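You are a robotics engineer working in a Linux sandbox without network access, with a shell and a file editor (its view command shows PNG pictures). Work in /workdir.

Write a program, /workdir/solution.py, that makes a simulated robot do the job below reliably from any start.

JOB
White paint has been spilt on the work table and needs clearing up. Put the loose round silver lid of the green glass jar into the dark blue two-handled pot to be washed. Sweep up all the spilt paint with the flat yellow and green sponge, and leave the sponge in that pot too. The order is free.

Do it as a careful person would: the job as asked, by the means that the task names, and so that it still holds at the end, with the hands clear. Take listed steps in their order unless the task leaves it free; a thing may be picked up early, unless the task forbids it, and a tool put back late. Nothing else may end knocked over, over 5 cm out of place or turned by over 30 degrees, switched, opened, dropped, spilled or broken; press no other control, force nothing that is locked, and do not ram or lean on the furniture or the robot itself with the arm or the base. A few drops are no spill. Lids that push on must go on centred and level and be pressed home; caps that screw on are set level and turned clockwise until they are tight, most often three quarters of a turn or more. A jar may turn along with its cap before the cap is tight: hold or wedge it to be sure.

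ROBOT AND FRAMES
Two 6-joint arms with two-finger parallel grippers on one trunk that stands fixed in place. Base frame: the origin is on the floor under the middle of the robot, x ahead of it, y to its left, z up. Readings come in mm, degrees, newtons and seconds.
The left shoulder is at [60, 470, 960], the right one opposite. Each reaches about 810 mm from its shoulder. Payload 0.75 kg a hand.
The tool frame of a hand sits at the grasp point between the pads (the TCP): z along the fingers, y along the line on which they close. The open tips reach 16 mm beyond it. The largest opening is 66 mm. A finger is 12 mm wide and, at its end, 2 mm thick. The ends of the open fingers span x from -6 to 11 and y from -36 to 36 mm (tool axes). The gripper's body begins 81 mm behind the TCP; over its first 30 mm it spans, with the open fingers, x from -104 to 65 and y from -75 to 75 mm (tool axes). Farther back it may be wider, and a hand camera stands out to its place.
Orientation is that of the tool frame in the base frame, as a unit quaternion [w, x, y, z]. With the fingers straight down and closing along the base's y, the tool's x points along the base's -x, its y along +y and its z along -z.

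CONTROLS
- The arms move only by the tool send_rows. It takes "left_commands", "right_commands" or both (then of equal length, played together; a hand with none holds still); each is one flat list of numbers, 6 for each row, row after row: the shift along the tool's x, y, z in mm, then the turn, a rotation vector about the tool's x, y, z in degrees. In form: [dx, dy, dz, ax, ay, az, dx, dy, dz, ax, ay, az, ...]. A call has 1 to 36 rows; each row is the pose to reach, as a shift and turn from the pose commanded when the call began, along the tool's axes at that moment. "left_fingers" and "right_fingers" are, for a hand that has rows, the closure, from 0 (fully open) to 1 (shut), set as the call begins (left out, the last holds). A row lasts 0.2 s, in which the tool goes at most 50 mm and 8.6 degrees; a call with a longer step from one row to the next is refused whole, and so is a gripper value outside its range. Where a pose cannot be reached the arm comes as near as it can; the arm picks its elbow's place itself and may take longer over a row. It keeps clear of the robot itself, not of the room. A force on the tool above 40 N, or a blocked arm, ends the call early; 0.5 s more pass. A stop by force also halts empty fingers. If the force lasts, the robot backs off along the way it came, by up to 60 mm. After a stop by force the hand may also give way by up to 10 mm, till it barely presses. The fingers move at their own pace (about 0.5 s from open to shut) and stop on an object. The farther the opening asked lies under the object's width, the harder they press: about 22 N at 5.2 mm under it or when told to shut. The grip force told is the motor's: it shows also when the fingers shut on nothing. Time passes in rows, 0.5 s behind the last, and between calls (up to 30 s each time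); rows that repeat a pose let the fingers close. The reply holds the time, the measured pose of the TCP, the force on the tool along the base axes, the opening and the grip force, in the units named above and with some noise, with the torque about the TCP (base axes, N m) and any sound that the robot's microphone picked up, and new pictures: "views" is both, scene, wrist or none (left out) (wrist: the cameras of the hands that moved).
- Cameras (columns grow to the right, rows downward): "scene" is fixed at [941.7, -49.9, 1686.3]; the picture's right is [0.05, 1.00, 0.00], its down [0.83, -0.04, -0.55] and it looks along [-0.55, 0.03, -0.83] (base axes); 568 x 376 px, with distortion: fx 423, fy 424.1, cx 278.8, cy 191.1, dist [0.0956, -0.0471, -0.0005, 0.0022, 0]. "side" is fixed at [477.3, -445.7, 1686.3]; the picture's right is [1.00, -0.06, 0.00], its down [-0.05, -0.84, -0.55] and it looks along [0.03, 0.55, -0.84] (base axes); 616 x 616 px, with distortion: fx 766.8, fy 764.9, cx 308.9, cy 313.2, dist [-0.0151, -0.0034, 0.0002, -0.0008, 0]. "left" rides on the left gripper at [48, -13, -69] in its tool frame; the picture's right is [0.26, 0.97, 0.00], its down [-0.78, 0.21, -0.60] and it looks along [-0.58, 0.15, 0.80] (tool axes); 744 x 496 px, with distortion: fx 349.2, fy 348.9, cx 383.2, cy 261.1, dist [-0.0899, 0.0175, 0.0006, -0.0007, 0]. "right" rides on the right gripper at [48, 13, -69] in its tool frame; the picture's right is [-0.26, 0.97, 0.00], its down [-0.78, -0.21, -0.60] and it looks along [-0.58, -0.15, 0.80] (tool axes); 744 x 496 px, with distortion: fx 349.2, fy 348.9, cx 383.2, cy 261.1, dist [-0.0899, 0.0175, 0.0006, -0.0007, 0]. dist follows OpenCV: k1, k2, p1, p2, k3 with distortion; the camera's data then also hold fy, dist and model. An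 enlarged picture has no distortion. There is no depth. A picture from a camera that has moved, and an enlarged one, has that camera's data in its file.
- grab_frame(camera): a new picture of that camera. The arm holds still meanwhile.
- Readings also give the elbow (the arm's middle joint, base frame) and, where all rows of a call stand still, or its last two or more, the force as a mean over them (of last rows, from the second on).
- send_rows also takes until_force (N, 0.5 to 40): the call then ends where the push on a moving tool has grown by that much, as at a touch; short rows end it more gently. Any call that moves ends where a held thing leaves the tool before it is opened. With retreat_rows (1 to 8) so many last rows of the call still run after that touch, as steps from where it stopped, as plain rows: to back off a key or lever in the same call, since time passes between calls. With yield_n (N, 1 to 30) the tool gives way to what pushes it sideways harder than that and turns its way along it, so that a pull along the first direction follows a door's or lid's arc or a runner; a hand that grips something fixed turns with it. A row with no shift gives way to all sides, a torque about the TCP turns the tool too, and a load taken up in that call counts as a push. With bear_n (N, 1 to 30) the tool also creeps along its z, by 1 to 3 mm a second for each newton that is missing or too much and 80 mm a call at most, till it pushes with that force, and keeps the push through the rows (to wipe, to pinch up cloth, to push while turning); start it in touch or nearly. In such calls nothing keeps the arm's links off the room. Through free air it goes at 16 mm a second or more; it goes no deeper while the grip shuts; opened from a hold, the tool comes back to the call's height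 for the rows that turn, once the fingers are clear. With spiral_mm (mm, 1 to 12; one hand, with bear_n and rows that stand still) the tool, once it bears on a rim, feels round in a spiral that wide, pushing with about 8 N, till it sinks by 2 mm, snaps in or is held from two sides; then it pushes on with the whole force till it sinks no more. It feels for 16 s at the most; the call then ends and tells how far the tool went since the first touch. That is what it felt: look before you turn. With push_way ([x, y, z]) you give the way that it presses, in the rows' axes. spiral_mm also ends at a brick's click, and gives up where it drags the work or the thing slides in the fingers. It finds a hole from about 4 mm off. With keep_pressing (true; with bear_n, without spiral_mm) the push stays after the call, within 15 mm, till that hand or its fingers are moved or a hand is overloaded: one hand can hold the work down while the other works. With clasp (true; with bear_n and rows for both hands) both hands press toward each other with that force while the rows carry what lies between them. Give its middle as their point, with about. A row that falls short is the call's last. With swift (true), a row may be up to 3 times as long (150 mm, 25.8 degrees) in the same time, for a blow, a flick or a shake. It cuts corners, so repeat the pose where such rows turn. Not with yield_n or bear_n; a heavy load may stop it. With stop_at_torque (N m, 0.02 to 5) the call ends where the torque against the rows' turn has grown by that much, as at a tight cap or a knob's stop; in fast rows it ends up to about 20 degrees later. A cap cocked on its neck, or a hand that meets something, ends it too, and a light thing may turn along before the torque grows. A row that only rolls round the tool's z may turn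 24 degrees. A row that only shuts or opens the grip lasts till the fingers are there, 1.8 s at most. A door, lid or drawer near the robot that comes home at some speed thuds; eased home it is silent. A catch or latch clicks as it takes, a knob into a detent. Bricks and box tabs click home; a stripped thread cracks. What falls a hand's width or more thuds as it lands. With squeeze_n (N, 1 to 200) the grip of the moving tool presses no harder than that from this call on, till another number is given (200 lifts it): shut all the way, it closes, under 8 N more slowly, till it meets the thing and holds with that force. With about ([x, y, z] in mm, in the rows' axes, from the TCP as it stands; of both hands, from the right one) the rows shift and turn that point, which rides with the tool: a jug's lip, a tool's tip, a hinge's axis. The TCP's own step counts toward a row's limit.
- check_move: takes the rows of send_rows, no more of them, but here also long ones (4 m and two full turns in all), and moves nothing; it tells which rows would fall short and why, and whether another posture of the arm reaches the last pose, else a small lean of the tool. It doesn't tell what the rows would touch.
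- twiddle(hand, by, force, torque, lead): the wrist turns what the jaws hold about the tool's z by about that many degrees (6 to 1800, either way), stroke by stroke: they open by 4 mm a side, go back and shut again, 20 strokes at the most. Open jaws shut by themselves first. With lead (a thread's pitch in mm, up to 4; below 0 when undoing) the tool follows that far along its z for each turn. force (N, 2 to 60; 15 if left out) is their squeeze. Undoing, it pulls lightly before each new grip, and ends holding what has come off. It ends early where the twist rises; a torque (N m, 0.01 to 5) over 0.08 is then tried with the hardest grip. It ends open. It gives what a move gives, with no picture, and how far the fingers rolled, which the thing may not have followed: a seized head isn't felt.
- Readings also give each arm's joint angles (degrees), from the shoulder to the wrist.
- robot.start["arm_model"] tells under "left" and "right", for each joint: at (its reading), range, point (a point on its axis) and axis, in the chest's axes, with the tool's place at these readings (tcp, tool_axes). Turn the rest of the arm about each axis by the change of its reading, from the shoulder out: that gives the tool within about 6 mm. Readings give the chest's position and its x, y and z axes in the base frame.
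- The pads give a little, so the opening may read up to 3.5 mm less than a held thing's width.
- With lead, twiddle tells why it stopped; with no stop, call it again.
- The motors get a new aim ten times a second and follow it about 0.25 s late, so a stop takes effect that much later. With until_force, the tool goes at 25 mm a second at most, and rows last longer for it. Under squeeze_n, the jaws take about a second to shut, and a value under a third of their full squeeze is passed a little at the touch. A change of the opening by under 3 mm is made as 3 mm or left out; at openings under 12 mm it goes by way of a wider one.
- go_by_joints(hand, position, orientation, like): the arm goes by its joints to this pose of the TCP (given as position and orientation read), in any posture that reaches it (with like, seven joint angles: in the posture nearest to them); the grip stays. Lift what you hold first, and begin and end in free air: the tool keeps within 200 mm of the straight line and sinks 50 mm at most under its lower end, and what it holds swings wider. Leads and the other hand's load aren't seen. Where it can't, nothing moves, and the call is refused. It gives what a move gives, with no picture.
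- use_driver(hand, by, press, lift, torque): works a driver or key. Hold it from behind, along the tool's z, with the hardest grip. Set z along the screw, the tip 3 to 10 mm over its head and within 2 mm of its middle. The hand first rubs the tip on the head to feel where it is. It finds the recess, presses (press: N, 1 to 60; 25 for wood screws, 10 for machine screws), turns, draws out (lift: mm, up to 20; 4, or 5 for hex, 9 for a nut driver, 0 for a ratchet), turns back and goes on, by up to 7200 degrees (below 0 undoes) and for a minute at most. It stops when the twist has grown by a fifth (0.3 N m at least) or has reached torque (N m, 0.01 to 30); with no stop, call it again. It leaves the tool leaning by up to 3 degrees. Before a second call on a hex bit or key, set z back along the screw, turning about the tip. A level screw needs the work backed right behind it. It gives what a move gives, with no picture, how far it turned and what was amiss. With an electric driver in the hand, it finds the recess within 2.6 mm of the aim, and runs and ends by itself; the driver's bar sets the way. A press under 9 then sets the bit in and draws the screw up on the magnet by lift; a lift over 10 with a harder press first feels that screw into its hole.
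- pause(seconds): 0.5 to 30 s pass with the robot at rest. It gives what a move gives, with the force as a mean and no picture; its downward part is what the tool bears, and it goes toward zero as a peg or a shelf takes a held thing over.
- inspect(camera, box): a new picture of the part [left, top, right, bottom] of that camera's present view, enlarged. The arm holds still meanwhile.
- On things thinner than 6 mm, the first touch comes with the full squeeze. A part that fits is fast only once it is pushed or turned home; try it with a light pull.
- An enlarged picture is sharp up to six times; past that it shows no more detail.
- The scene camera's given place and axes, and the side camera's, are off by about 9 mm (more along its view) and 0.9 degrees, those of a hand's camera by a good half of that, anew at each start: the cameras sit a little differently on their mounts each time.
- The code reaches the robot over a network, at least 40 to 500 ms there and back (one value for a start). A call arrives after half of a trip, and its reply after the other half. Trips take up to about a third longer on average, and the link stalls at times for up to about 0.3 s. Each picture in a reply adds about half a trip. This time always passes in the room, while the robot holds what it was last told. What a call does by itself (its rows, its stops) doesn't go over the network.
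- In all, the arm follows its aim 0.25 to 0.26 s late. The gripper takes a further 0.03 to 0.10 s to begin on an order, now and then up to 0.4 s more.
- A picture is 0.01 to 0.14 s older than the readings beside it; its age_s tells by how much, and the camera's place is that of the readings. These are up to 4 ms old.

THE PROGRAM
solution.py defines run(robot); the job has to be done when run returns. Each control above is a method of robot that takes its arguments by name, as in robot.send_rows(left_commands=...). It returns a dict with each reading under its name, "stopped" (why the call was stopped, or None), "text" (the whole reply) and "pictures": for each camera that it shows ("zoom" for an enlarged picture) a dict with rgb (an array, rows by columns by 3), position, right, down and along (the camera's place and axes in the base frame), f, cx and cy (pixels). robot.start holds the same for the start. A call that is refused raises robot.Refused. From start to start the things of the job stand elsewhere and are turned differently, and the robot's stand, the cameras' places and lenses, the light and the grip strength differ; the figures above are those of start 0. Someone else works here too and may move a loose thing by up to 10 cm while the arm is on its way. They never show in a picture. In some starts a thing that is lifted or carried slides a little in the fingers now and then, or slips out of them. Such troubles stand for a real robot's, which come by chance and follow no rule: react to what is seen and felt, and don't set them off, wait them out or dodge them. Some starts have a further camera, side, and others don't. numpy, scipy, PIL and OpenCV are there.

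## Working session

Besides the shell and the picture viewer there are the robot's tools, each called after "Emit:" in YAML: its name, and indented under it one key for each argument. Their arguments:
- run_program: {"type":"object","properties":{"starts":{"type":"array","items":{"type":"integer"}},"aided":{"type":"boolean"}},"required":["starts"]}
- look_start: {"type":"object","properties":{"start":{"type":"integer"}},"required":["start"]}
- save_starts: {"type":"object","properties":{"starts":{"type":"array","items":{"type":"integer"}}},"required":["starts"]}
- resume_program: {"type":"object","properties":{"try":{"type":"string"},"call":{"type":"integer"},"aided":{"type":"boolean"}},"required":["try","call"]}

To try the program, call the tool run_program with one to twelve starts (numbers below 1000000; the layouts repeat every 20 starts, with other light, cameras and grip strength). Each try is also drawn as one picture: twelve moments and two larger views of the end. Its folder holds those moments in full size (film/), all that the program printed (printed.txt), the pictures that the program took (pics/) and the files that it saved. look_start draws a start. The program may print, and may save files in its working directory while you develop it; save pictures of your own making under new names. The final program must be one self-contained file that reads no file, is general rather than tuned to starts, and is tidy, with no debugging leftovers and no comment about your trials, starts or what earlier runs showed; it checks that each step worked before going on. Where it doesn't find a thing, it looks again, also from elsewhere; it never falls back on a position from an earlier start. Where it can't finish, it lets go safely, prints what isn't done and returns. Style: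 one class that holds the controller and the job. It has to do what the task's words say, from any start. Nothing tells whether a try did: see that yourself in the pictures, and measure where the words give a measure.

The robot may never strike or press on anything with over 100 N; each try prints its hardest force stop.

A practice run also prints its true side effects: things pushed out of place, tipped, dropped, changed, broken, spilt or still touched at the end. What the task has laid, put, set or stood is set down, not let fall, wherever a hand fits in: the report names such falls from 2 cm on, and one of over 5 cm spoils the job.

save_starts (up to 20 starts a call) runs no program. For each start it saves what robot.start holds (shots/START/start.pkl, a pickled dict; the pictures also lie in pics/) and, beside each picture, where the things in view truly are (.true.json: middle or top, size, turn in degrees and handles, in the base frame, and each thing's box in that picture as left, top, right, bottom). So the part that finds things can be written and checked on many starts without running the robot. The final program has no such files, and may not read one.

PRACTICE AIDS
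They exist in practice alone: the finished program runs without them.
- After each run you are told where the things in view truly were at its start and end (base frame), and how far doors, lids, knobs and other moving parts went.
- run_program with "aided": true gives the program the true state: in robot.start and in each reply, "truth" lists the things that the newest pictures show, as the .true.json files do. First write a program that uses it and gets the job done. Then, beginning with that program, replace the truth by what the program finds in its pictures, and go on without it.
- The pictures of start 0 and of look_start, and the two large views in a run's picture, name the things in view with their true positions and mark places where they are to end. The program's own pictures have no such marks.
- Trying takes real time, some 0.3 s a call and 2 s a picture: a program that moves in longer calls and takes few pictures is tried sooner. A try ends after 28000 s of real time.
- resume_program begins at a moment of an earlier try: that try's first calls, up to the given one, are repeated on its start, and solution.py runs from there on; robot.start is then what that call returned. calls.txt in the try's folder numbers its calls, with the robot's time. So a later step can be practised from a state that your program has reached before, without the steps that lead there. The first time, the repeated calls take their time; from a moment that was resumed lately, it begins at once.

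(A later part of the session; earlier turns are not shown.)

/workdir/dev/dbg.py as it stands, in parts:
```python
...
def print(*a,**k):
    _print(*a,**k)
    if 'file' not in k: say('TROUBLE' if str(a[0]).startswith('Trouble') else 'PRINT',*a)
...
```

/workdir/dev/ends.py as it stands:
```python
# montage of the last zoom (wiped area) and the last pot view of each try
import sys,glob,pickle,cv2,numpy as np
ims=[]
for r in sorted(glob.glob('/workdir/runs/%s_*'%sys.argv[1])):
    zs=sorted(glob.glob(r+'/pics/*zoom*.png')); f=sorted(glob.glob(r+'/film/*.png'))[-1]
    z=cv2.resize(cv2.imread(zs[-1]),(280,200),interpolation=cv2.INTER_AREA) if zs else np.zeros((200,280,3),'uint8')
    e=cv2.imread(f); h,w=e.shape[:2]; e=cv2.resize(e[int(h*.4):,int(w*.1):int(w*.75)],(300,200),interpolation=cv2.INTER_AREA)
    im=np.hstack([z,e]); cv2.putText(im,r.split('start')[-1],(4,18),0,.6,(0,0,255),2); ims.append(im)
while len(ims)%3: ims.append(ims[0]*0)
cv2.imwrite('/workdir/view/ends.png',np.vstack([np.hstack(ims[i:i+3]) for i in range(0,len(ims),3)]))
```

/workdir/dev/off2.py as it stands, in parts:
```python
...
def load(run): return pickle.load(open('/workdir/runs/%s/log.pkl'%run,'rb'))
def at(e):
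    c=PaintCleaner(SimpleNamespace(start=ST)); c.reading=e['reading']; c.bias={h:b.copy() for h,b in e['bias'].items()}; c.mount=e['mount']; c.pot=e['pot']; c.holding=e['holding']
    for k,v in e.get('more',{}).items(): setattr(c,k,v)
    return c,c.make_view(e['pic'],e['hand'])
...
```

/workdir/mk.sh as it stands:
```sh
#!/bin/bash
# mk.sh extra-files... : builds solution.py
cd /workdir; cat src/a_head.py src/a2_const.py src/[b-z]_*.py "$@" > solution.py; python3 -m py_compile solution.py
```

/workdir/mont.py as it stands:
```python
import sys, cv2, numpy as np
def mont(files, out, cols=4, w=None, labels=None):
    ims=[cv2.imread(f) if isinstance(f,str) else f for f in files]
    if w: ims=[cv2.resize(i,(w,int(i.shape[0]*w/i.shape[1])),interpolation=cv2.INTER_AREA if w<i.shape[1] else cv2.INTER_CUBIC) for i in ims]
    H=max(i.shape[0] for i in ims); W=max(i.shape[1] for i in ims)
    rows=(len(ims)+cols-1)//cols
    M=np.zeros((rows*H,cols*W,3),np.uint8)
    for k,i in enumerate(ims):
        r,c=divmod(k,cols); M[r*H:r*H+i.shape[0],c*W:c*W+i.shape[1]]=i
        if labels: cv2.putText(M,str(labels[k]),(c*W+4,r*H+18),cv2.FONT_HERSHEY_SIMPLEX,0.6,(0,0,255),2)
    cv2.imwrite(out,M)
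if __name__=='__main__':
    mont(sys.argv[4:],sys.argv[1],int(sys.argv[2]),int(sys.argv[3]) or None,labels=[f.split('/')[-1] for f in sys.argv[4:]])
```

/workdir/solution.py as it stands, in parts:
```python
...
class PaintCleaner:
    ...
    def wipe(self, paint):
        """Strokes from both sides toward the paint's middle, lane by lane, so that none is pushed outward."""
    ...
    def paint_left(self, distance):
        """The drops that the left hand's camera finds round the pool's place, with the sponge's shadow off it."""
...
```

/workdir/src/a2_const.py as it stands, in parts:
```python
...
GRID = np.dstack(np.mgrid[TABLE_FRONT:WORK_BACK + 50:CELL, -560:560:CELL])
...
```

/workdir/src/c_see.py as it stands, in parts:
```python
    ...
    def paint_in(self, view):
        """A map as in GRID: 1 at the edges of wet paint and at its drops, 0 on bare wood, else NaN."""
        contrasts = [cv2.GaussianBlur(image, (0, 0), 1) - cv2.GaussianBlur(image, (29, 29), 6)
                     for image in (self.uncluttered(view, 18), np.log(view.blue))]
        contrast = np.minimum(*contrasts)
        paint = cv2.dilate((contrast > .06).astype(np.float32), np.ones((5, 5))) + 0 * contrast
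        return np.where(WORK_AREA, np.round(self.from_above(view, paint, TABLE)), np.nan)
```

```bash
cd /workdir && cat src/d_plan.py src/e_sponge.py
```

```text
    # ---- Planning

    def shape(self, hand, opening=OPEN):
        """Points on a hand and on what it holds, in its tool frame."""
        return np.vstack([hand_shape(hand, opening), *self.load(hand)])

    def rest_pose(self, hand):
        """Clear of the work, and over the table in case a load slips."""
        side = np.sign(SHOULDER[hand][1])
        return shift(575, 300 * side, JAR_TOP + 85) @ pointing(-20 * side, 35)

    def over_table(self, hand, y, gap):
        """The hand turned as at rest, with the lowest point of its load that far over the table."""
        pose = self.rest_pose(hand)
        return shift(20, y - pose[1, 3], TABLE + gap - place(pose, self.shape(hand))[:, 2].min()) @ pose

    def clearance(self, points):
        """How far points stay from the pot with its handles, and from the jar; below 0 inside them."""
        room = 1000. if self.pot is None else pot_clearance(self.pot, points)
        if self.jar is None:
            return room
        from_jar = np.linalg.norm(points[:, :2] - self.jar[:2, 3], axis=1)
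        return min(room, outside(from_jar - JAR_RADIUS - 10, points[:, 2] - JAR_TOP))

    def stretch(self, hand, poses):
        """A cost for poses that all but straighten the elbow or the wrist."""
        reach = max(self.reach(hand, pose) for pose in poses)
        bend = min(arm_joints(hand, pose)[4] for pose in poses)
        return max(0, reach - EASY_REACH) / 2 + max(0, reach - FULL_REACH) * 5 + max(0, 22 - bend) / 2

    def awkwardness(self, hand, poses, room=12.):
        """How many mm these poses lack in reach, and in room round the open hand."""
        shape = hand_shape(hand)
        points = np.vstack([place(pose, shape) for pose in poses])
        body = points[np.tile(shape[:, 2] < -20, len(poses))]
        return (self.stretch(hand, poses) + max(0, room - self.clearance(points))
                + max(0, TABLE + room - body[:, 2].min()))

    def vantage(self, hand, target, distance):
        """A pose over the things' tops from which the hand's camera has the target in its clear part."""
        heading = bearing(target - SHOULDER[hand])
        shape = self.shape(hand)

        def pose(way):
            slant, extra = way
            return (shift(*target) @ pointing(heading, slant) @ shift(z=-distance - extra) @ spin(y=16)
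                    @ shift(*-self.mount[hand][:3, 3]))

        ways = [way for way in product(range(24, 76, 2), range(0, 300, 20))
                if place(pose(way), shape)[:, 2].min() > JAR_TOP + 5]
        return pose(min(ways, key=lambda way: self.awkwardness(hand, [pose(way)], 25.) + way[1] / 5))

    def travel(self, hand, goal):
        """Goes to a pose in free air, over the pot and the jar where they are in the way."""
        start = self.pose(hand)
        shape = self.shape(hand)
        if self.clearance(place(goal, shape)) < 0:
            raise RuntimeError(f'there is no room for the {hand} hand')
        room = min(25, *(self.clearance(place(pose, shape)) - 1 for pose in (start, goal)))
        for height in range(int(TABLE), int(JAR_TOP) + 200, 20):
            way = [hoisted(hand, pose, max(0, height - pose[2, 3])) for pose in (start, goal)]
            if all(self.clearance(place(pose, shape)) >= room for pose in line_between(*way, 15)):
                break
        self.move(hand, *way, goal)

    def make_room(self, hand):
        """Sends the other hand away if it is near the pot."""
        [other] = SHOULDER.keys() - {hand}
        if np.linalg.norm(self.pose(other)[:2, 3] - self.pot[:2, 3]) < 200:
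            self.travel(other, self.rest_pose(other))

    def back_off(self, hand):
        """Draws a hand out from among the things; an empty one lets go first and ends open."""
        if not self.holding[hand]:
            self.set_fingers(hand, min(OPEN, self.reading[hand + '_grip_width'] + 25))
        if self.pose(hand)[2, 3] < JAR_TOP + 20:
            drawn = self.pose(hand) @ shift(z=-45)
            self.move(hand, drawn, hoisted(hand, drawn, max(0, JAR_TOP + 30 - drawn[2, 3])), pace=10.)
        if not self.holding[hand]:
            self.set_fingers(hand, OPEN)

    def unwind(self, hand):
        """Brings an arm back into its usual posture if its wrist has folded over."""
        *_, twist, bend, _ = self.reading[hand + '_joint angles']
        if bend < 0 or abs(twist) > 100:
            pose = self.rest_pose(hand)
            self.reading = self.robot.go_by_joints(
                hand=hand, position=pose[:3, 3].tolist(), like=np.insert(arm_joints(hand, pose), 2, 0).tolist(),
                orientation=np.roll(Rotation.from_matrix(pose[:3, :3]).as_quat(), 1).tolist())

    # ---- Finding

    def look_at(self, hand, target, distance):
        self.travel(hand, self.vantage(hand, np.array(target), distance))
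        self.bias[hand] = np.r_[0, 0, self.bias[hand][2:]]
        view = self.look(hand)
        if len(self.finger_pictures[hand]) < 3 and self.reading[hand + '_grip_width'] > OPEN - 1:
            self.calibrate(view)
            view = self.make_view(self.reading['pictures'][hand], hand)
        return view

    def settle_on(self, view, rough, fit, **doubts):
        """A thing's exact pose in a view, or None. A good fit also corrects the hand's bias."""
        if rough is None:
            return None
        pose, bias, share = fit(view, rough, **doubts)
        if share < .65 or np.abs(bias[2:]).max() > 12:
            return None
        self.bias[view.hand] = bias
        return pose

    def home_in(self, hand, name, known, fit, spot=None, **doubts):
        """Looks closely at a thing that was found, and puts a small shift down to the hand's readings."""
        view = self.look(hand)
        seen = self.settle_on(view, spot(view) if spot else known, fit, **doubts)
        if seen is None or np.linalg.norm(seen[:3, 3] - known[:3, 3]) > 28:
            raise RuntimeError(f'the {name} is not where it was')
        offset = known[:3, 3] - seen[:3, 3]
        self.bias[hand] = self.bias[hand] + np.r_[offset, 0, 0, 0]
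        return shift(*offset) @ seen

    def views_beside_pot(self, hand):
        """Views of the table on that hand's side of the pot, from one viewpoint after another."""
        side = np.sign(SHOULDER[hand][1])
        for x, y in ((630, 220), (640, 330), (700, 170), (590, 130)):
            yield self.look_at(hand, (x, 30 + side * y, TABLE), 300.)
        yield from self.fixed_views()

    def locate(self, hand, name, spot, fit):
        """Looks for a thing until a close view confirms it."""
        for view in self.views_beside_pot(hand):
            rough = spot(view)
            if rough is None:
                continue
            if hand == 'left':
                self.note_jar(view, rough)
            view = self.look_at(hand, rough[:3, 3], 200.)
            pose = self.settle_on(view, spot(view), fit)
            if pose is not None:
                return pose
        raise RuntimeError(f'the {name} is not to be seen')

    def note_jar(self, view, lid):
        jar = self.spot_jar(view, lid)
        if jar is not None:
            self.jar = jar

    def pot_guesses(self, hand):
        """Where the pot was last, then where it shows from one viewpoint after another."""
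        yield self.pot
        yield from map(self.spot_pot, self.fixed_views())
        for y in (100, -100):
            yield self.spot_pot(self.look_at(hand, (TABLE_FRONT + 35, y, POT_RIM), 320.))

    def find_pot(self):
        """Finds the pot with a free hand's camera, and its handles where they show."""
        hand = 'right' if self.holding['left'] else 'left'
        for rough in (guess for guess in self.pot_guesses(hand) if guess is not None):
            self.pot = shift(*rough[:3, 3]) @ spin(z=self.pot_heading or 0)
            self.make_room(hand)
            for distance in (200., 270.):
                aim = self.pot[:3, 3]
                self.pot_view = self.look_at(hand, aim - (100, 0, 0), distance)
                pot = self.settle_on(self.pot_view, self.spot_pot(self.pot_view), self.fit_pot, bias_doubt=2.)
                if pot is None:
                    continue
                self.pot_heading = self.handle_heading(self.pot_view, pot, self.pot_heading)
                self.pot = pot @ spin(z=self.pot_heading or 0)
                if np.linalg.norm(pot[:3, 3] - aim) < 45 and self.pot_heading is not None:
                    self.pot_least_y = min(self.pot_least_y, pot[1, 3])
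                    return
        raise RuntimeError('the pot with its handles is not to be seen')

    # ---- The sponge and the paint

    def pick_sponge(self):
        """Takes the sponge across its width, which is all but the full opening: one finger goes first."""
        hand = 'right'
        sponge = self.locate(hand, 'sponge', self.spot_sponge, self.fit_sponge)

        def grasp(way, depth, inward=0., lean=0., back=0.):
            """The hand with its first fingertip so deep below the top and so far into the sponge's side."""
            turn, tilt, least_lean = way
            return (sponge @ spin(z=turn) @ shift(-24 - back, inward - SPONGE[1], SPONGE[2] - depth)
                    @ spin(x=max(lean, least_lean)) @ pointing(0, tilt) @ shift(*[0, OPEN / 2, 0] - FINGERTIPS))

        def look_again(doubt):
            return self.home_in(hand, 'sponge', sponge, self.fit_sponge, doubt=doubt, bias_doubt=doubt / 20,
                                reach=12 if doubt < 10 else 30)

        def poses(way):
            return [grasp(way, 21), grasp(way, -5, -5, 14)]

        ways = list(product((0, 180), range(24, 58, 2), (0, 4, 7)))
        way = min(ways, key=lambda way: self.stretch(hand, poses(way)) + way[1] / 4 + way[2] / 2)
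        self.draw_pot_near(needed=np.vstack([place(pose, hand_shape(hand)) for pose in poses(way)]))
        way = min(ways, key=lambda way: self.awkwardness(hand, poses(way), 15.) + way[1] / 4 + way[2] / 2)
        self.travel(hand, grasp(way, -25, -5, 14, 10))
        sponge = look_again(15.)
        self.move(hand, grasp(way, -8, -5, 14), grasp(way, 7, -5, 14), pace=8.)
        sponge = look_again(5.)
        self.move(hand, grasp(way, 7, 3, 14), pace=4.)
        sponge = look_again(5.)
        self.move(hand, *[grasp(way, 7, step / 2, 14 - 3.5 * step) for step in range(1, 5)], pace=8.)
        sponge = look_again(5.)
        self.move(hand, grasp(way, 21), pace=5.)
        sponge = look_again(5.)
        if self.pose(hand)[2, 3] > grasp(way, 13)[2, 3]:
            raise RuntimeError('the fingers do not get down round the sponge')
        held = np.linalg.solve(self.pose(hand), sponge)
        self.set_fingers(hand, 36.)
        if not self.grips_something(hand):
            raise RuntimeError('the fingers missed the sponge')
        self.take_on(hand, 'sponge', SPONGE_BODY, shift(y=-held[1, 3]) @ held)
        self.lift(hand, 30)

    def sponge_at(self, x, y, gap):
        """The right hand's pose with its sponge level, that far over this place on the table."""
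        grip = np.linalg.inv(self.holding['right'].pose)
        return shift(x, y, TABLE + SPONGE[2] + gap) @ spin(z=-5 - bearing(grip[:3, 2])) @ grip

    def find_paint(self):
        for view in self.views_beside_pot('right'):
            paint = self.spot_paint(view)
            if paint is not None:
                return paint
        raise RuntimeError('the paint is not to be seen')

    def wipe(self, paint):
        """Strokes from both sides toward the paint's middle, lane by lane, so that none is pushed outward."""
        (front, right), (back, left) = paint.min(0), paint.max(0)
        lanes = int((back - front) / 85) + 1
        for x in np.linspace(front, back, 2 * lanes + 1)[1::2]:
            middle = (left + right) / 2
            clear = next((y for y in np.arange(left + 25, right - 60, -5)
                          if self.clearance(place(self.sponge_at(x, y, 0), self.shape('right'))) > 15), None)
            if clear is None:
                raise RuntimeError('the pot stands in the way of the sponge')
            strokes = [(clear, middle - 20), (right - 25, middle + 10), (middle + 25, middle - 10)]
            self.travel('right', self.sponge_at(x, clear, 25))
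            self.move('right', *[self.sponge_at(x, min(y, clear), gap) for start, end in strokes
                                 for y, gap in ((start, 20), (start, -8), (end, -8), (end, 20))], pace=12.)

    def paint_left(self, distance):
        """The drops that the left hand's camera finds round the pool's place, with the sponge's shadow off it."""
        low, high = self.paint.min(0) - (50, 90), self.paint.max(0) + (50, 90)
        self.travel('right', self.over_table('right', low[1] - 130, 20))
        view = self.look_at('left', (*(low + high) / 2, TABLE), distance)
        corners = self.pixels(view, np.array([(x, y, TABLE) for x, y in product(*zip(low, high))]))
        size = view.rgb.shape[1::-1]
        box = np.clip([corners.min(0), corners.max(0)], 0, size).astype(int).ravel().tolist()
        zoom = self.make_view(self.robot.inspect(camera='left', box=box)['pictures']['zoom'], 'left')
        self.find_pot()
        paint = self.paint_in(zoom)
        wiped = np.all((GRID > self.paint.min(0)) & (GRID < self.paint.max(0)), axis=-1)
        if np.isfinite(paint[wiped]).mean() < .7:
            raise RuntimeError('the wiped area is hidden')
        return GRID[(paint == 1) & np.all((GRID > low) & (GRID < high), axis=-1)]

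    def hand_over(self):
        """Passes the sponge to the left hand, which reaches deeper into the pot, and which takes it by its faces."""
        held = self.holding['right'].pose
        if held[2, 0] < 0:
            held = held @ spin(z=180)
        self.travel('right', self.rest_pose('right'))
        self.travel('right', HANDOVER @ np.linalg.inv(held))
        sponge = self.pose('right') @ held

        def grasp(back=0.):
            return sponge @ shift(26, 10) @ spin(x=-90) @ pointing(180, 40) @ shift(*-FINGERTIPS) @ shift(z=-back)

        self.travel('left', grasp(80))
        for back in (40, 0):
            sponge, _, share = self.fit_free_end(self.look('left'), sponge)
            if share < .4:
                raise RuntimeError('the sponge is not clearly seen in the right hand')
            self.move('left', grasp(back + 30), grasp(back), pace=10.)
        taken = np.linalg.solve(self.pose('left'), sponge)
        self.set_fingers('left', 10.)
        if not self.grips_something('left'):
            self.let_go('left')
            self.move('left', grasp(80), pace=10.)
            raise RuntimeError('the left hand missed the sponge')
        self.take_on('left', 'sponge', SPONGE_BODY, shift(y=-taken[1, 3]) @ taken)
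        self.let_go('right')
        self.move('right', self.pose('right') @ shift(z=-70), pace=10.)
        self.move('right', self.rest_pose('right'))
```

```bash
cd /workdir && cat src/f_lid.py src/g_pot.py src/h_job.py src/z_run.py; cat dev/dbg.py; cat dev/rep.sh
```

```text
    # ---- The lid

    def pick_lid(self):
        hand = 'left'
        self.lid = lid = self.locate(hand, 'lid', self.spot_lid, self.fit_lid)
        heading = bearing(lid[:3, 3] - SHOULDER[hand])

        def grasp(turn, tilt, back=0.):
            return (lid @ shift(z=back / 2 - LID_HEIGHT / 2) @ pointing(heading + turn, tilt)
                    @ shift(-3, 0, -12.5 - back))

        way = min(product(range(-60, 61, 10), range(5, 46, 5)), key=lambda way: (
            self.awkwardness(hand, [grasp(*way, back) for back in (0, 35)])
            + abs(way[0]) / 30 + abs(way[1] - 35) / 10))
        for _ in range(3):
            self.travel(hand, grasp(*way, 35))
            self.home_in(hand, 'lid', lid, self.fit_lid, self.spot_lid, bias_doubt=.7)
            if np.linalg.norm(step_between(self.pose(hand), grasp(*way, 35))[:3]) < 8:
                break
        self.move(hand, grasp(*way, 20), grasp(*way), pace=8.)
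        if abs(self.pose(hand)[2, 3] - grasp(*way)[2, 3]) > 2:
            self.move(hand, grasp(*way), pace=4.)
        held = np.linalg.solve(self.pose(hand), lid)
        self.set_fingers(hand, 0.)
        if abs(self.reading[hand + '_grip_width'] - 2 * LID_RADIUS) > 6:
            raise RuntimeError('the fingers missed the lid')
        self.take_on(hand, 'lid', LID_BODY, shift(y=-held[1, 3]) @ held)
        self.lid = None
        self.lift(hand, 30)


    # ---- The pot

    def confirm_pot(self, hand):
        """Checks on the pot, by the part of its rim that a hand close by sees."""
        self.home_in(hand, 'pot', self.pot, self.fit_pot, doubt=6., bias_doubt=.5, reach=30)

    def handle_grasp(self, way, back=0.):
        """A hand with the bar of the near handle between its fingertips."""
        tilt, lean, roll = way
        return (self.pot @ shift(-HANDLE_REACH, lean / 5, -HANDLE_DROP) @ pointing(0, tilt, lean, roll)
                @ shift(-3, 0, -5 - back))

    def pot_motion(self, goal):
        """The motion that brings the pot's middle to the goal, turned as it was before it was first slid."""
        home = self.pot if self.pot_home is None else self.pot_home
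        return shift(*goal - home[:2, 3]) @ home @ np.linalg.inv(self.pot)

    def handle_way(self, hand, goal):
        """The best way for a hand to take the handle and slide the pot to the goal, and its cost."""
        motion = self.pot_motion(goal)

        def cost(way):
            grasp = self.handle_grasp(way)
            poses = [self.handle_grasp(way, 45), grasp, motion @ grasp]
            return self.stretch(hand, poses) + np.hypot(*way[:2]) / 10 + abs(arm_joints(hand, grasp)[5]) / 50

        way = min(product(range(0, 61, 5), range(-40, 41, 5), (90, -90)), key=cost)
        return way, cost(way)

    def slide_pot(self, goal):
        """Slides the pot by its near handle until its middle is at the goal; the left hand does it if it is free."""
        hand = 'right' if self.holding['left'] else 'left'
        if self.handle_way(hand, goal)[1] > 25:
            self.set_aside('left')
            raise RuntimeError(f'the {hand} hand does not reach the handle')
        if hand == 'right':
            self.find_pot()
        way, _ = self.handle_way(hand, goal)
        self.set_fingers(hand, 34.)
        self.travel(hand, self.handle_grasp(way, 45))
        self.confirm_pot(hand)
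        self.move(hand, self.handle_grasp(way, 35), self.handle_grasp(way), pace=8.)
        self.set_fingers(hand, 0.)
        if not self.grips_something(hand):
            raise RuntimeError('the fingers missed the handle')
        if self.pot_home is None:
            self.pot_home = self.pot
        motion = self.pot_motion(goal)
        self.move(hand, motion @ self.pose(hand), pace=6.)
        self.pot = motion @ self.pot
        self.back_off(hand)
        self.find_pot()

    def draw_pot_near(self, needed=None):
        """Slides the pot to where the left hand reaches its floor, as far as the lid and the jar allow.

        It also goes clear of the needed points, if there are any.
        """
        start = self.pot[:2, 3]
        rooms = ((self.lid, LID_RADIUS + 25), (self.jar, JAR_RADIUS + 30))
        neighbours = [(thing[:2, 3], POT_OUTER + room) for thing, room in rooms if thing is not None]

        def cost(goal):
            way = np.linspace(start, goal, 8)[1:]
            crowding = sum(max(0, room - np.linalg.norm(way - thing, axis=1).min()) for thing, room in neighbours)
            lack = max(0, np.linalg.norm(goal - SHOULDER['left'][:2]) - NEAR_ENOUGH)
            if needed is not None:
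                lack += 2 * max(0, 28 - pot_clearance(shift(*goal - start) @ self.pot, needed))
            return lack + 5 * crowding + np.linalg.norm(goal - start) / 4

        goals = product(np.arange(TABLE_FRONT + 90, WORK_BACK - 50, 8), self.pot_least_y + np.arange(0, 250, 5))
        goal = min(np.array(list(goals)), key=cost)
        if cost(start) - cost(goal) > 12:
            self.slide_pot(goal)

    def sinking_room(self, points, margin=7.):
        """How far points can sink till they rest in the pot or come near its rim, a handle or the table."""
        x, y, _ = place(np.linalg.inv(self.pot), points).T
        radius = np.hypot(x, y)
        on_lid = self.lid_spot is not None and np.linalg.norm(np.c_[x, y] - self.lid_spot, axis=1) < LID_RADIUS + margin
        floors = np.select([radius < POT_INNER - margin, radius < POT_OUTER + margin,
                            (abs(x) < HANDLE_REACH + 4 + margin) & (abs(y) < HANDLE_HALF_WIDTH + 4 + margin)],
                           [POT_FLOOR + LID_HEIGHT * on_lid, POT_RIM + margin, POT_RIM - HANDLE_DROP + 4 + margin],
                           TABLE + margin)
        return (points[:, 2] - floors).min()

    def facing_pot(self):
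        """The pot's middle, with the x axis pointing away from the left shoulder."""
        return shift(*self.pot[:3, 3]) @ spin(z=bearing(self.pot[:3, 3] - SHOULDER['left']))

    def lowest_release(self, opening, most_lean):
        """The pose of the left hand that brings what it holds lowest into the pot."""
        [load] = self.load('left')
        shape = self.shape('left', opening)
        frame = self.facing_pot()

        def release(way):
            pose = frame @ shift(*way[:2]) @ pointing(*way[2:])
            return shift(z=-self.sinking_room(place(pose, shape))) @ pose

        def cost(way):
            pose = release(way)
            points = place(pose, load)
            crowding = max(0, np.linalg.norm(points[:, :2] - self.pot[:2, 3], axis=1).max() - POT_INNER + 12)
            return points[:, 2].mean() + 5 * crowding + 2 * self.stretch('left', [pose]) + np.hypot(way[2], way[4]) / 5

        bounds = [(-60, 60), (-60, 60), (-45, 45), (10, 65), (-most_lean, most_lean)]
        return release(differential_evolution(cost, bounds, seed=0, maxiter=80, tol=0, polish=False).x)

    def set_into_pot(self, opening, most_lean):
        """Sets what the left hand holds down in the pot."""
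        hand = 'left'
        self.draw_pot_near()
        self.make_room(hand)
        self.travel(hand, self.facing_pot() @ shift(-40, 0, 90) @ pointing(0, 40))
        self.confirm_pot(hand)
        release = self.lowest_release(opening, most_lean)
        points = place(release, self.load(hand)[0])
        if points[:, 2].min() > POT_FLOOR + 30:
            raise RuntimeError('the floor of the pot is out of reach')
        self.move(hand, *[hoisted(hand, release, height) for height in (120, 55, 15)], pace=12.)
        self.move(hand, release, pace=4.)
        self.let_go(hand, opening)
        self.move(hand, *[hoisted(hand, release, height) for height in (55, 125)], pace=12.)
        self.let_go(hand)
        self.find_pot()

    # ---- The job

    def put_lid_in_pot(self):
        if 'lid' not in self.handled or not self.holding['left'] and self.lid_in_pot() is None:
            self.lid = self.locate('left', 'lid', self.spot_lid, self.fit_lid)
            self.draw_pot_near()
            self.pick_lid()
        if self.holding['left']:
            self.set_into_pot(OPEN, 25.)
        lid = self.lid_in_pot()
        if lid is None:
            raise RuntimeError('the lid does not show in the pot')
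        self.lid_spot = np.linalg.solve(self.pot, lid)[:2, 3]

    def clear_up_paint(self):
        if self.paint is None:
            self.paint = self.find_paint()
        if not self.holding['right']:
            self.pick_sponge()
        paint, clean_looks = self.paint, 0
        for _ in range(7):
            self.wipe(paint)
            drops = self.paint_left(330. + 50 * clean_looks)
            clean_looks = 0 if len(drops) else clean_looks + 1
            if clean_looks == 2:
                return
            paint = np.vstack([paint, drops])
        raise RuntimeError('drops of paint are left')

    def put_sponge_in_pot(self):
        if 'sponge' not in self.handled or not any(self.holding.values()) and not self.sponge_in_pot():
            self.pick_sponge()
        if self.holding['right']:
            self.draw_pot_near()
            self.hand_over()
        if self.holding['left']:
            self.set_into_pot(50., 1.)
        if not self.sponge_in_pot():
            raise RuntimeError('the sponge does not show in the pot')

    def put_pot_back(self):
        if self.pot_home is None:
            return
        for _ in range(3):
            offset = step_between(self.pot_home, self.pot)
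            if np.linalg.norm(offset[:3]) < 20 and abs(offset[5]) < 16:
                return
            self.slide_pot(self.pot_home[:2, 3])
        raise RuntimeError('the pot does not follow the hand')

    def set_aside(self, hand):
        """Sets whatever a hand still holds down on a free part of the table."""
        if not self.holding[hand]:
            return
        spots = [self.over_table(hand, np.sign(SHOULDER[hand][1]) * y, 2) for y in (380, 420, 340, 300, 460, 260)]
        spot = max(spots, key=lambda pose: min(30, self.clearance(place(pose, self.shape(hand)))))
        self.travel(hand, hoisted(hand, spot, 30))
        self.move(hand, spot, pace=6.)
        self.let_go(hand)
        self.back_off(hand)

    def withdraw(self):
        for hand in SHOULDER:
            self.travel(hand, self.rest_pose(hand))

    def attempt(self, step):
        """Runs a step until it works, four times at most, and tells whether it did."""
        troubles = (RuntimeError, ValueError, cv2.error, self.robot.Refused)
        remedies = [partial(remedy, hand) for remedy in (self.back_off, self.unwind) for hand in SHOULDER]
        remedies += [partial(self.set_aside, 'right'), self.find_pot]
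        for _ in range(4):
            try:
                step()
                return True
            except troubles as trouble:
                print(f'Trouble: {trouble}.')
            for remedy in remedies:
                with suppress(*troubles):
                    remedy()
        return False

    def do_job(self):
        if not self.attempt(self.find_pot):
            print('Not done: the whole job, as the pot is not to be seen.')
            return
        steps = {'the lid is not in the pot': self.put_lid_in_pot,
                 'the lid is not let go': partial(self.set_aside, 'left'),
                 'the paint is not all swept up': self.clear_up_paint,
                 'the sponge is not in the pot': self.put_sponge_in_pot,
                 'the sponge is not let go': partial(self.set_aside, 'left'),
                 'the pot is not back in its place': self.put_pot_back,
                 'the hands are not clear of the work': self.withdraw}
        lacks = [lack for lack, step in steps.items() if not self.attempt(step)]
        print(f'Not done: {"; ".join(lacks)}.' if lacks else 'The job is done.')


def run(robot):
    PaintCleaner(robot).do_job()

# ======== dev harness
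import pickle as _pk, time as _tm
np.set_printoptions(suppress=True, precision=1, linewidth=220)
_T=open('dbg.txt','w'); _LOG=[]; _N=[0]
def say(*a): print(*a,file=_T,flush=True)
def _wrap(name):
    def deco(f):
        orig=getattr(PaintCleaner,name); setattr(PaintCleaner,name,lambda s,*a,**k: f(orig,s,*a,**k))
    return deco
def _desc(T): return np.r_[T[:3,3],Rotation.from_matrix(T[:3,:3]).as_rotvec(degrees=True)]
def _hd(T): return np.r_[T[:3,3],Rotation.from_matrix(T[:3,:3]@np.diag([-1,1,-1.])).as_euler('ZYX',degrees=True)*[1,-1,1]]
@_wrap('move')
def _(o,s,h,*g,**k):
    try: return o(s,h,*g,**k)
    finally:
        p=s.pose(h); r=s.reading
        say('%5.0f'%r['time'],h[0],'to',_hd(g[-1]).round(),'e',p[:3,3]-g[-1][:3,3],'%.1f'%np.linalg.norm(step_between(p,g[-1])[3:]),'Fz',r[h+'_wrist_force'][2],'w',r[h+'_grip_width'],r[h+'_finger_force'])
@_wrap('send')
def _(o,s,h,rows,closure=None,**k):
    try: return o(s,h,rows,closure,**k)
    finally:
        r=s.reading; extra=[l[:110] for l in r['text'].split('\n') if not l.startswith(('left_','right_','chest','time','truth')) and 'allow a turn' not in l and 'picture' not in l and len(l)<400 and l.strip()]
        if closure is not None or extra: say('%5.0f'%r['time'],h[0],'send',closure if closure is None else round(66*(1-closure)),'w',r[h+'_grip_width'],r[h+'_finger_force'],*extra[:2])
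@_wrap('make_view')
def _(o,s,pic,hand=None):
    v=o(s,pic,hand)
    if not _LOG or _LOG[-1]['pic'] is not pic:
        _LOG.append(dict(pic=pic,hand=hand,reading={k:x for k,x in s.reading.items() if k!='pictures'}))
    _LOG[-1].update(bias={h:b.copy() for h,b in s.bias.items()},mount=dict(s.mount),pot=s.pot,holding=dict(s.holding),more=dict(jar=s.jar,paint=s.paint,wood_colours={h:list(x) for h,x in s.wood_colours.items()}))
    v.n=len(_LOG)-1; v.img=np.ascontiguousarray(pic['rgb'][:,:,::-1]); cv2.imwrite('v%02d.jpg'%v.n,v.img); return v
@_wrap('fit')
def _(o,s,v,pose,outl,*a,**k):
    P,b,q=o(s,v,pose,outl,*a,**k); say('      fit v%02d'%v.n,_desc(P),'d',P[:3,3]-pose[:3,3],'bias',b[2:5],'q %.2f'%q)
    for body,_,us in outl:
        pts,_=silhouette(body,s.pixels(v,place(P,body),b))
        if us: pts=pts[us(pts)]
        for x in s.pixels(v,place(P,pts),b): cv2.circle(v.img,tuple(np.round(x).astype(int).tolist()),1,(0,0,255),-1)
    cv2.imwrite('v%02d.jpg'%v.n,v.img); return P,b,q
@_wrap('best_match')
def _(o,s,*a,**k):
    r=o(s,*a,**k); say('      match',r[0],r[1],'%.2f'%r[2]); return r
@_wrap('paint_left')
def _(o,s,*a):
    r=o(s,*a); say('drops',len(r),s.paint.min(0),s.paint.max(0)); return r
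@_wrap('lowest_release')
def _(o,s,*a):
    r=o(s,*a); p=place(r,s.load('left')[0]); say('release',s.holding['left'].name,p.mean(0),p[:,2].min(),'reach %.0f'%s.reach('left',r),'D %.0f'%np.linalg.norm(s.pot[:2,3]-SHOULDER['left'][:2])); return r
@_wrap('slide_pot')
def _(o,s,g): say('way slide',s.pot[:2,3],g); return o(s,g)
_print=print
def print(*a,**k):
    _print(*a,**k)
    if 'file' not in k: say('TROUBLE' if str(a[0]).startswith('Trouble') else 'PRINT',*a)
_run=run
def run(robot):
    try: _run(robot)
    finally: _pk.dump(_LOG,open('log.pkl','wb'))
import traceback as _tb
_run2=run
def run(robot):
    try: _run2(robot)
    except Exception as e: print('EXC',repr(e),[(f.name,f.lineno) for f in _tb.extract_tb(e.__traceback__) if f.name not in('_','<lambda>')][2:])
cd /workdir; for r in runs/$1_*; do echo "${r#*start}:" $(grep -E '^(drops|TROUBLE|release|way)' $r/dbg.txt | sed 's/\[/ /g;s/\]/ /g' | awk '$1=="drops"{print $2} $1=="way"{print "S"} $1=="TROUBLE"{print "!"} $1=="release"{print $2"(z"$5" r"$8" D"$10")"}'); done; python3 dev/ends.py $1
```

```bash
cd /workdir && bash dev/rep.sh 031 2>&1 | tail -14; bash dev/rep.sh 030 2>&1 | tail -14; grep -E '^(drops|TROUBLE|PRINT)' runs/031_start7730/dbg.txt runs/031_start110/dbg.txt; cat dev/t_dr.py
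```

```text
110: S S lid(z934. r572 D697) ! S ! S lid(z876.9 r572 D647) 0 15 0 0 sponge(z915.6 r534 D648) S
15210: S S lid(z882.6 r572 D660) 69 0 0 sponge(z905.4 r572 D654) S
23340: S S lid(z877.7 r573 D654) 50 0 0 sponge(z915.9 r542 D648) S
31901: S ! S lid(z883.5 r572 D662) S 13 0 0 sponge(z905.2 r566 D647) S
4520: S S lid(z878.2 r575 D651) 66 0 0 sponge(z915.4 r540 D645) S
48123: S lid(z873.8 r574 D648) 78 0 0 sponge(z915.2 r537 D650) S
52768: S lid(z882.9 r572 D659) S 65 0 0 sponge(z905.4 r561 D647) S
60454: S lid(z882.2 r572 D659) S 52 0 0 sponge(z905.4 r568 D648) S
7730: S ! S ! S ! S S lid(z873.6 r573 D647) 40 15 6 5 5 0 0 sponge(z913.1 r520 D641) S
77716: S 51 0 0 sponge(z904.7 r558 D650) S
83509: S lid(z884.7 r572 D660) S 52 0 0 sponge(z905.6 r540 D632) S
99967: S lid(z882.1 r572 D656) S 88 0 0 sponge(z905.3 r564 D639) S
110: S S lid(z874. r578 D656) 64 10 124 0 17 87 0 ! 0 0 sponge(z915.7 r542 D650) S
111: S lid(z885.1 r573 D660) S 101 28 0 0 sponge(z905.5 r568 D645) S
112: S lid(z881.3 r572 D655) S 43 9 0 0 sponge(z905.7 r554 D636) S
113: S ! S lid(z882.5 r575 D663) S 72 14 0 0 sponge(z905. r558 D644) S
114: S lid(z875.7 r586 D658) S 70 0 0 sponge(z915.5 r537 D649) S
115: S lid(z873.7 r581 D657) S 57 7 0 0 sponge(z915.8 r518 D641) S
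116: S lid(z882.9 r572 D657) S 63 0 0 sponge(z905.1 r571 D645) S
117: S ! S S lid(z874. r581 D652) S 39 0 0 sponge(z915.7 r523 D642) S
118: S ! S lid(z873.3 r585 D658) S 79 0 0 sponge(z915.3 r530 D644) S
119: S ! S lid(z877.1 r585 D659) S 101 0 0 sponge(z905.9 r562 D645) S
4520: S S lid(z873.6 r585 D655) 51 0 0 sponge(z915.6 r542 D649) S
7730: S S lid(z873.7 r576 D651) 60 6 76 48 0 0 sponge(z915. r532 D644) S
runs/031_start7730/dbg.txt:TROUBLE Trouble: the pot is not where it was.
runs/031_start7730/dbg.txt:TROUBLE Trouble: the pot is not where it was.
runs/031_start7730/dbg.txt:TROUBLE Trouble: the pot is not where it was.
runs/031_start7730/dbg.txt:drops 40 [ 578. -280.] [ 642. -198.]
runs/031_start7730/dbg.txt:drops 15 [ 578. -280.] [ 642. -198.]
runs/031_start7730/dbg.txt:drops 6 [ 578. -280.] [ 642. -198.]
runs/031_start7730/dbg.txt:drops 5 [ 578. -280.] [ 642. -198.]
runs/031_start7730/dbg.txt:drops 5 [ 578. -280.] [ 642. -198.]
runs/031_start7730/dbg.txt:drops 0 [ 578. -280.] [ 642. -198.]
runs/031_start7730/dbg.txt:drops 0 [ 578. -280.] [ 642. -198.]
runs/031_start7730/dbg.txt:PRINT The job is done.
runs/031_start110/dbg.txt:TROUBLE Trouble: the floor of the pot is out of reach.
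runs/031_start110/dbg.txt:TROUBLE Trouble: the right hand does not reach the handle.
runs/031_start110/dbg.txt:drops 0 [ 578. -280.] [ 642. -198.]
runs/031_start110/dbg.txt:drops 15 [ 578. -280.] [ 642. -198.]
runs/031_start110/dbg.txt:drops 0 [ 578. -280.] [ 642. -198.]
runs/031_start110/dbg.txt:drops 0 [ 578. -280.] [ 642. -198.]
runs/031_start110/dbg.txt:PRINT The job is done.
from dev.off2 import *
ims=[]
for run,ks in [a.split(':') for a in sys.argv[1:]]:
    zs=[e for e in load(run) if e['hand']=='left' and 'dist' not in e['pic'] ]
    for k in map(int,ks.split(',')):
        e=zs[k]; c,v=at(e)
        cs=[cv2.GaussianBlur(i,(0,0),1)-cv2.GaussianBlur(i,(29,29),6) for i in (c.uncluttered(v,18),np.log(v.blue))]
        m=np.minimum(*cs); low,high=c.paint.min(0)-(50,90),c.paint.max(0)+(50,90)
        low[0]=max(low[0],TABLE_FRONT+15)
        q=c.pixels(v,np.array([[low[0],low[1],TABLE],[low[0],high[1],TABLE],[high[0],high[1],TABLE],[high[0],low[1],TABLE]])).astype(np.int32)
        im=np.ascontiguousarray(e['pic']['rgb'][...,::-1]); g=gray(np.clip(m,0,1)*8); g[m>.06]=(0,0,255); cv2.polylines(g,[q],True,(0,255,0),1)
        print(run,k,im.shape,'sat',(im[...,2]>252).mean().round(2))
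        ims+=[im,g]
mont(ims,'/workdir/view/a.png',4,470)
```

```bash
cd /workdir && cat dev/off2.py | head -50; cat > dev/t_dr2.py <<'E'
from dev.off2 import *
for run in sys.argv[1:]:
    zs=[e for e in load(run) if e['hand']=='left' and 'dist' not in e['pic'] ]
    for k,e in enumerate(zs):
        c,v=at(e)
        p=c.paint_in(v); low,high=c.paint.min(0)-(50,90),c.paint.max(0)+(50,90)
        m=((p==1)&np.all((GRID>low)&(GRID<high),axis=-1)).astype(np.uint8)
        n,_,st,ce=cv2.connectedComponentsWithStats(m)
        print(run,k,c.paint.min(0),c.paint.max(0),[(tuple((GRID[0,0]+2*x[::-1]).round().astype(int).tolist()),int(s[4])) for x,s in zip(ce[1:],st[1:])])
E
python3 -m dev.t_dr2 031_start7730 030_start7730 031_start110 030_start110 030_start111 030_start112 030_start113 030_start115 031_start15210 031_start99967
```

```text
import sys,time,pickle,glob; sys.path.insert(0,'/workdir')
exec(''.join(open(f).read() for f in ['/workdir/src/a_head.py','/workdir/src/a2_const.py']+sorted(glob.glob('/workdir/src/[b-y]_*.py'))))
from mont import mont
np.set_printoptions(suppress=True, precision=1, linewidth=200)
ST=pickle.load(open('/workdir/shots/0/start.pkl','rb'))
def load(run): return pickle.load(open('/workdir/runs/%s/log.pkl'%run,'rb'))
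def at(e):
    c=PaintCleaner(SimpleNamespace(start=ST)); c.reading=e['reading']; c.bias={h:b.copy() for h,b in e['bias'].items()}; c.mount=e['mount']; c.pot=e['pot']; c.holding=e['holding']
    for k,v in e.get('more',{}).items(): setattr(c,k,v)
    return c,c.make_view(e['pic'],e['hand'])
def truth(e,name): return ([t for t in e['reading'].get('truth',[]) if t['name']==name]+[None])[0]
def gray(m): return cv2.cvtColor(np.nan_to_num(m*255,nan=90).clip(0,255).astype('uint8'),cv2.COLOR_GRAY2BGR)
031_start7730 0 [ 578. -280.] [ 642. -198.] [((583, -216), 5), ((591, -230), 16), ((601, -239), 7), ((617, -221), 7), ((621, -211), 7)]
031_start7730 1 [ 578. -280.] [ 642. -198.] [((566, -245), 9), ((620, -212), 6)]
031_start7730 2 [ 578. -280.] [ 642. -198.] [((619, -212), 5)]
031_start7730 3 [ 578. -280.] [ 642. -198.] [((620, -211), 6)]
031_start7730 4 [ 578. -280.] [ 642. -198.] [((618, -212), 5)]
031_start7730 5 [ 578. -280.] [ 642. -198.] []
031_start7730 6 [ 578. -280.] [ 642. -198.] []
030_start7730 0 [ 578. -280.] [ 642. -198.] [((560, -259), 6), ((571, -228), 4), ((573, -252), 5), ((578, -226), 5), ((591, -214), 19), ((593, -261), 5), ((599, -267), 6), ((608, -244), 5), ((630, -266), 5)]
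030_start7730 1 [ 560. -280.] [ 642. -198.] [((629, -355), 5)]
030_start7730 2 [ 560. -368.] [ 652. -198.] [((625, -436), 79)]
030_start7730 3 [ 560. -450.] [ 652. -198.] [((646, -523), 50)]
030_start7730 4 [ 560. -538.] [ 652. -198.] []
030_start7730 5 [ 560. -538.] [ 652. -198.] []
031_start110 0 [ 578. -280.] [ 642. -198.] []
031_start110 1 [ 578. -280.] [ 642. -198.] [((563, -246), 5), ((615, -270), 5), ((623, -272), 5)]
031_start110 2 [ 578. -280.] [ 642. -198.] []
031_start110 3 [ 578. -280.] [ 642. -198.] []
030_start110 0 [ 578. -282.] [ 640. -200.] [((567, -232), 5), ((573, -239), 5), ((576, -220), 10), ((578, -248), 4), ((583, -242), 5), ((583, -213), 3), ((585, -220), 5), ((591, -224), 4), ((600, -254), 5), ((605, -201), 3), ((611, -234), 4), ((619, -258), 4), ((618, -224), 5), ((623, -254), 4)]
030_start110 1 [ 566. -282.] [ 640. -198.] [((596, -354), 12)]
030_start110 2 [ 566. -358.] [ 640. -198.] [((594, -429), 64), ((620, -421), 56)]
030_start110 3 [ 566. -440.] [ 640. -198.] []
030_start110 4 [ 566. -440.] [ 640. -198.] [((609, -487), 16)]
030_start110 5 [ 566. -498.] [ 640. -198.] [((583, -546), 55), ((606, -536), 31)]
030_start110 6 [ 566. -560.] [ 640. -198.] []
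030_start110 7 [ 566. -560.] [ 640. -198.] []
030_start110 8 [ 566. -560.] [ 640. -198.] []
030_start111 0 [ 598. -226.] [ 668. -142.] [((572, -207), 52), ((570, -158), 4), ((580, -180), 6), ((597, -172), 5), ((610, -183), 29), ((624, -190), 6), ((640, -204), 7)]
030_start111 1 [ 564. -226.] [ 668. -142.] [((565, -204), 5), ((569, -190), 5), ((575, -227), 6), ((572, -206), 4), ((574, -181), 9)]
030_start111 2 [ 564. -228.] [ 668. -142.] []
030_start111 3 [ 564. -228.] [ 668. -142.] []
030_start112 0 [ 584. -236.] [ 650. -156.] [((574, -215), 18), ((586, -196), 5), ((597, -230), 5), ((605, -221), 6), ((621, -223), 11)]
030_start112 1 [ 570. -236.] [ 650. -156.] [((562, -174), 4), ((581, -204), 4)]
030_start112 2 [ 562. -236.] [ 650. -156.] []
030_start112 3 [ 562. -236.] [ 650. -156.] []
030_start113 0 [ 586. -236.] [ 652. -154.] [((556, -223), 9), ((589, -225), 6), ((590, -192), 7), ((597, -211), 7), ((612, -242), 8), ((609, -225), 7), ((612, -210), 7), ((619, -243), 7), ((627, -234), 12), ((635, -205), 6)]
030_start113 1 [ 554. -238.] [ 652. -154.] [((554, -193), 9), ((559, -160), 5)]
030_start113 2 [ 552. -238.] [ 652. -154.] []
030_start113 3 [ 552. -238.] [ 652. -154.] []
030_start115 0 [ 582. -232.] [ 648. -150.] [((567, -195), 4), ((582, -218), 6), ((584, -172), 5), ((591, -198), 5), ((593, -174), 5), ((599, -190), 5), ((611, -243), 5), ((612, -232), 6), ((621, -235), 7), ((624, -224), 7)]
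030_start115 1 [ 572. -248.] [ 648. -150.] [((621, -227), 6)]
030_start115 2 [ 572. -248.] [ 648. -150.] []
030_start115 3 [ 572. -248.] [ 648. -150.] []
031_start15210 0 [ 576. -282.] [ 642. -200.] [((562, -241), 16), ((576, -258), 7), ((579, -245), 6), ((591, -214), 14), ((601, -215), 11), ((609, -233), 6), ((637, -263), 11)]
031_start15210 1 [ 576. -282.] [ 642. -200.] []
031_start15210 2 [ 576. -282.] [ 642. -200.] []
031_start99967 0 [ 592. -244.] [ 658. -164.] [((573, -229), 32), ((573, -209), 6), ((573, -199), 6), ((595, -192), 18), ((597, -240), 5), ((600, -223), 7), ((606, -158), 6), ((613, -219), 11), ((615, -233), 7)]
031_start99967 1 [ 592. -244.] [ 658. -164.] []
031_start99967 2 [ 592. -244.] [ 658. -164.] []
```

```bash
cd /workdir && python3 - <<'E'
from dev.ed import *
sub('h_job.py','''        paint, clean_looks = self.paint, 0
        for _ in range(7):
            self.wipe(paint)
            drops = self.paint_left(330. + 50 * clean_looks)
            clean_looks = 0 if len(drops) else clean_looks + 1
            if clean_looks == 2:
                return
            paint = np.vstack([paint, drops])
''','''        self.wipe(self.paint)
        drops, clean_looks = [], 0
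        for _ in range(6):
            self.wipe(np.vstack([self.paint - (20, 0), self.paint + (20, 0), *drops]))
            drops = self.paint_left(330. + 50 * clean_looks)
            clean_looks = 0 if len(drops) else clean_looks + 1
            if clean_looks == 2:
                return
''')
sub('h_job.py','four times at most','six times at most')
sub('h_job.py','for _ in range(4):\n            try:','for _ in range(6):\n            try:')
E
./mk.sh dev/dbg.py; awk 'length>120' src/*.py; python3 -m pyflakes solution.py 2>/dev/null | head
```

```text
(no output)
```

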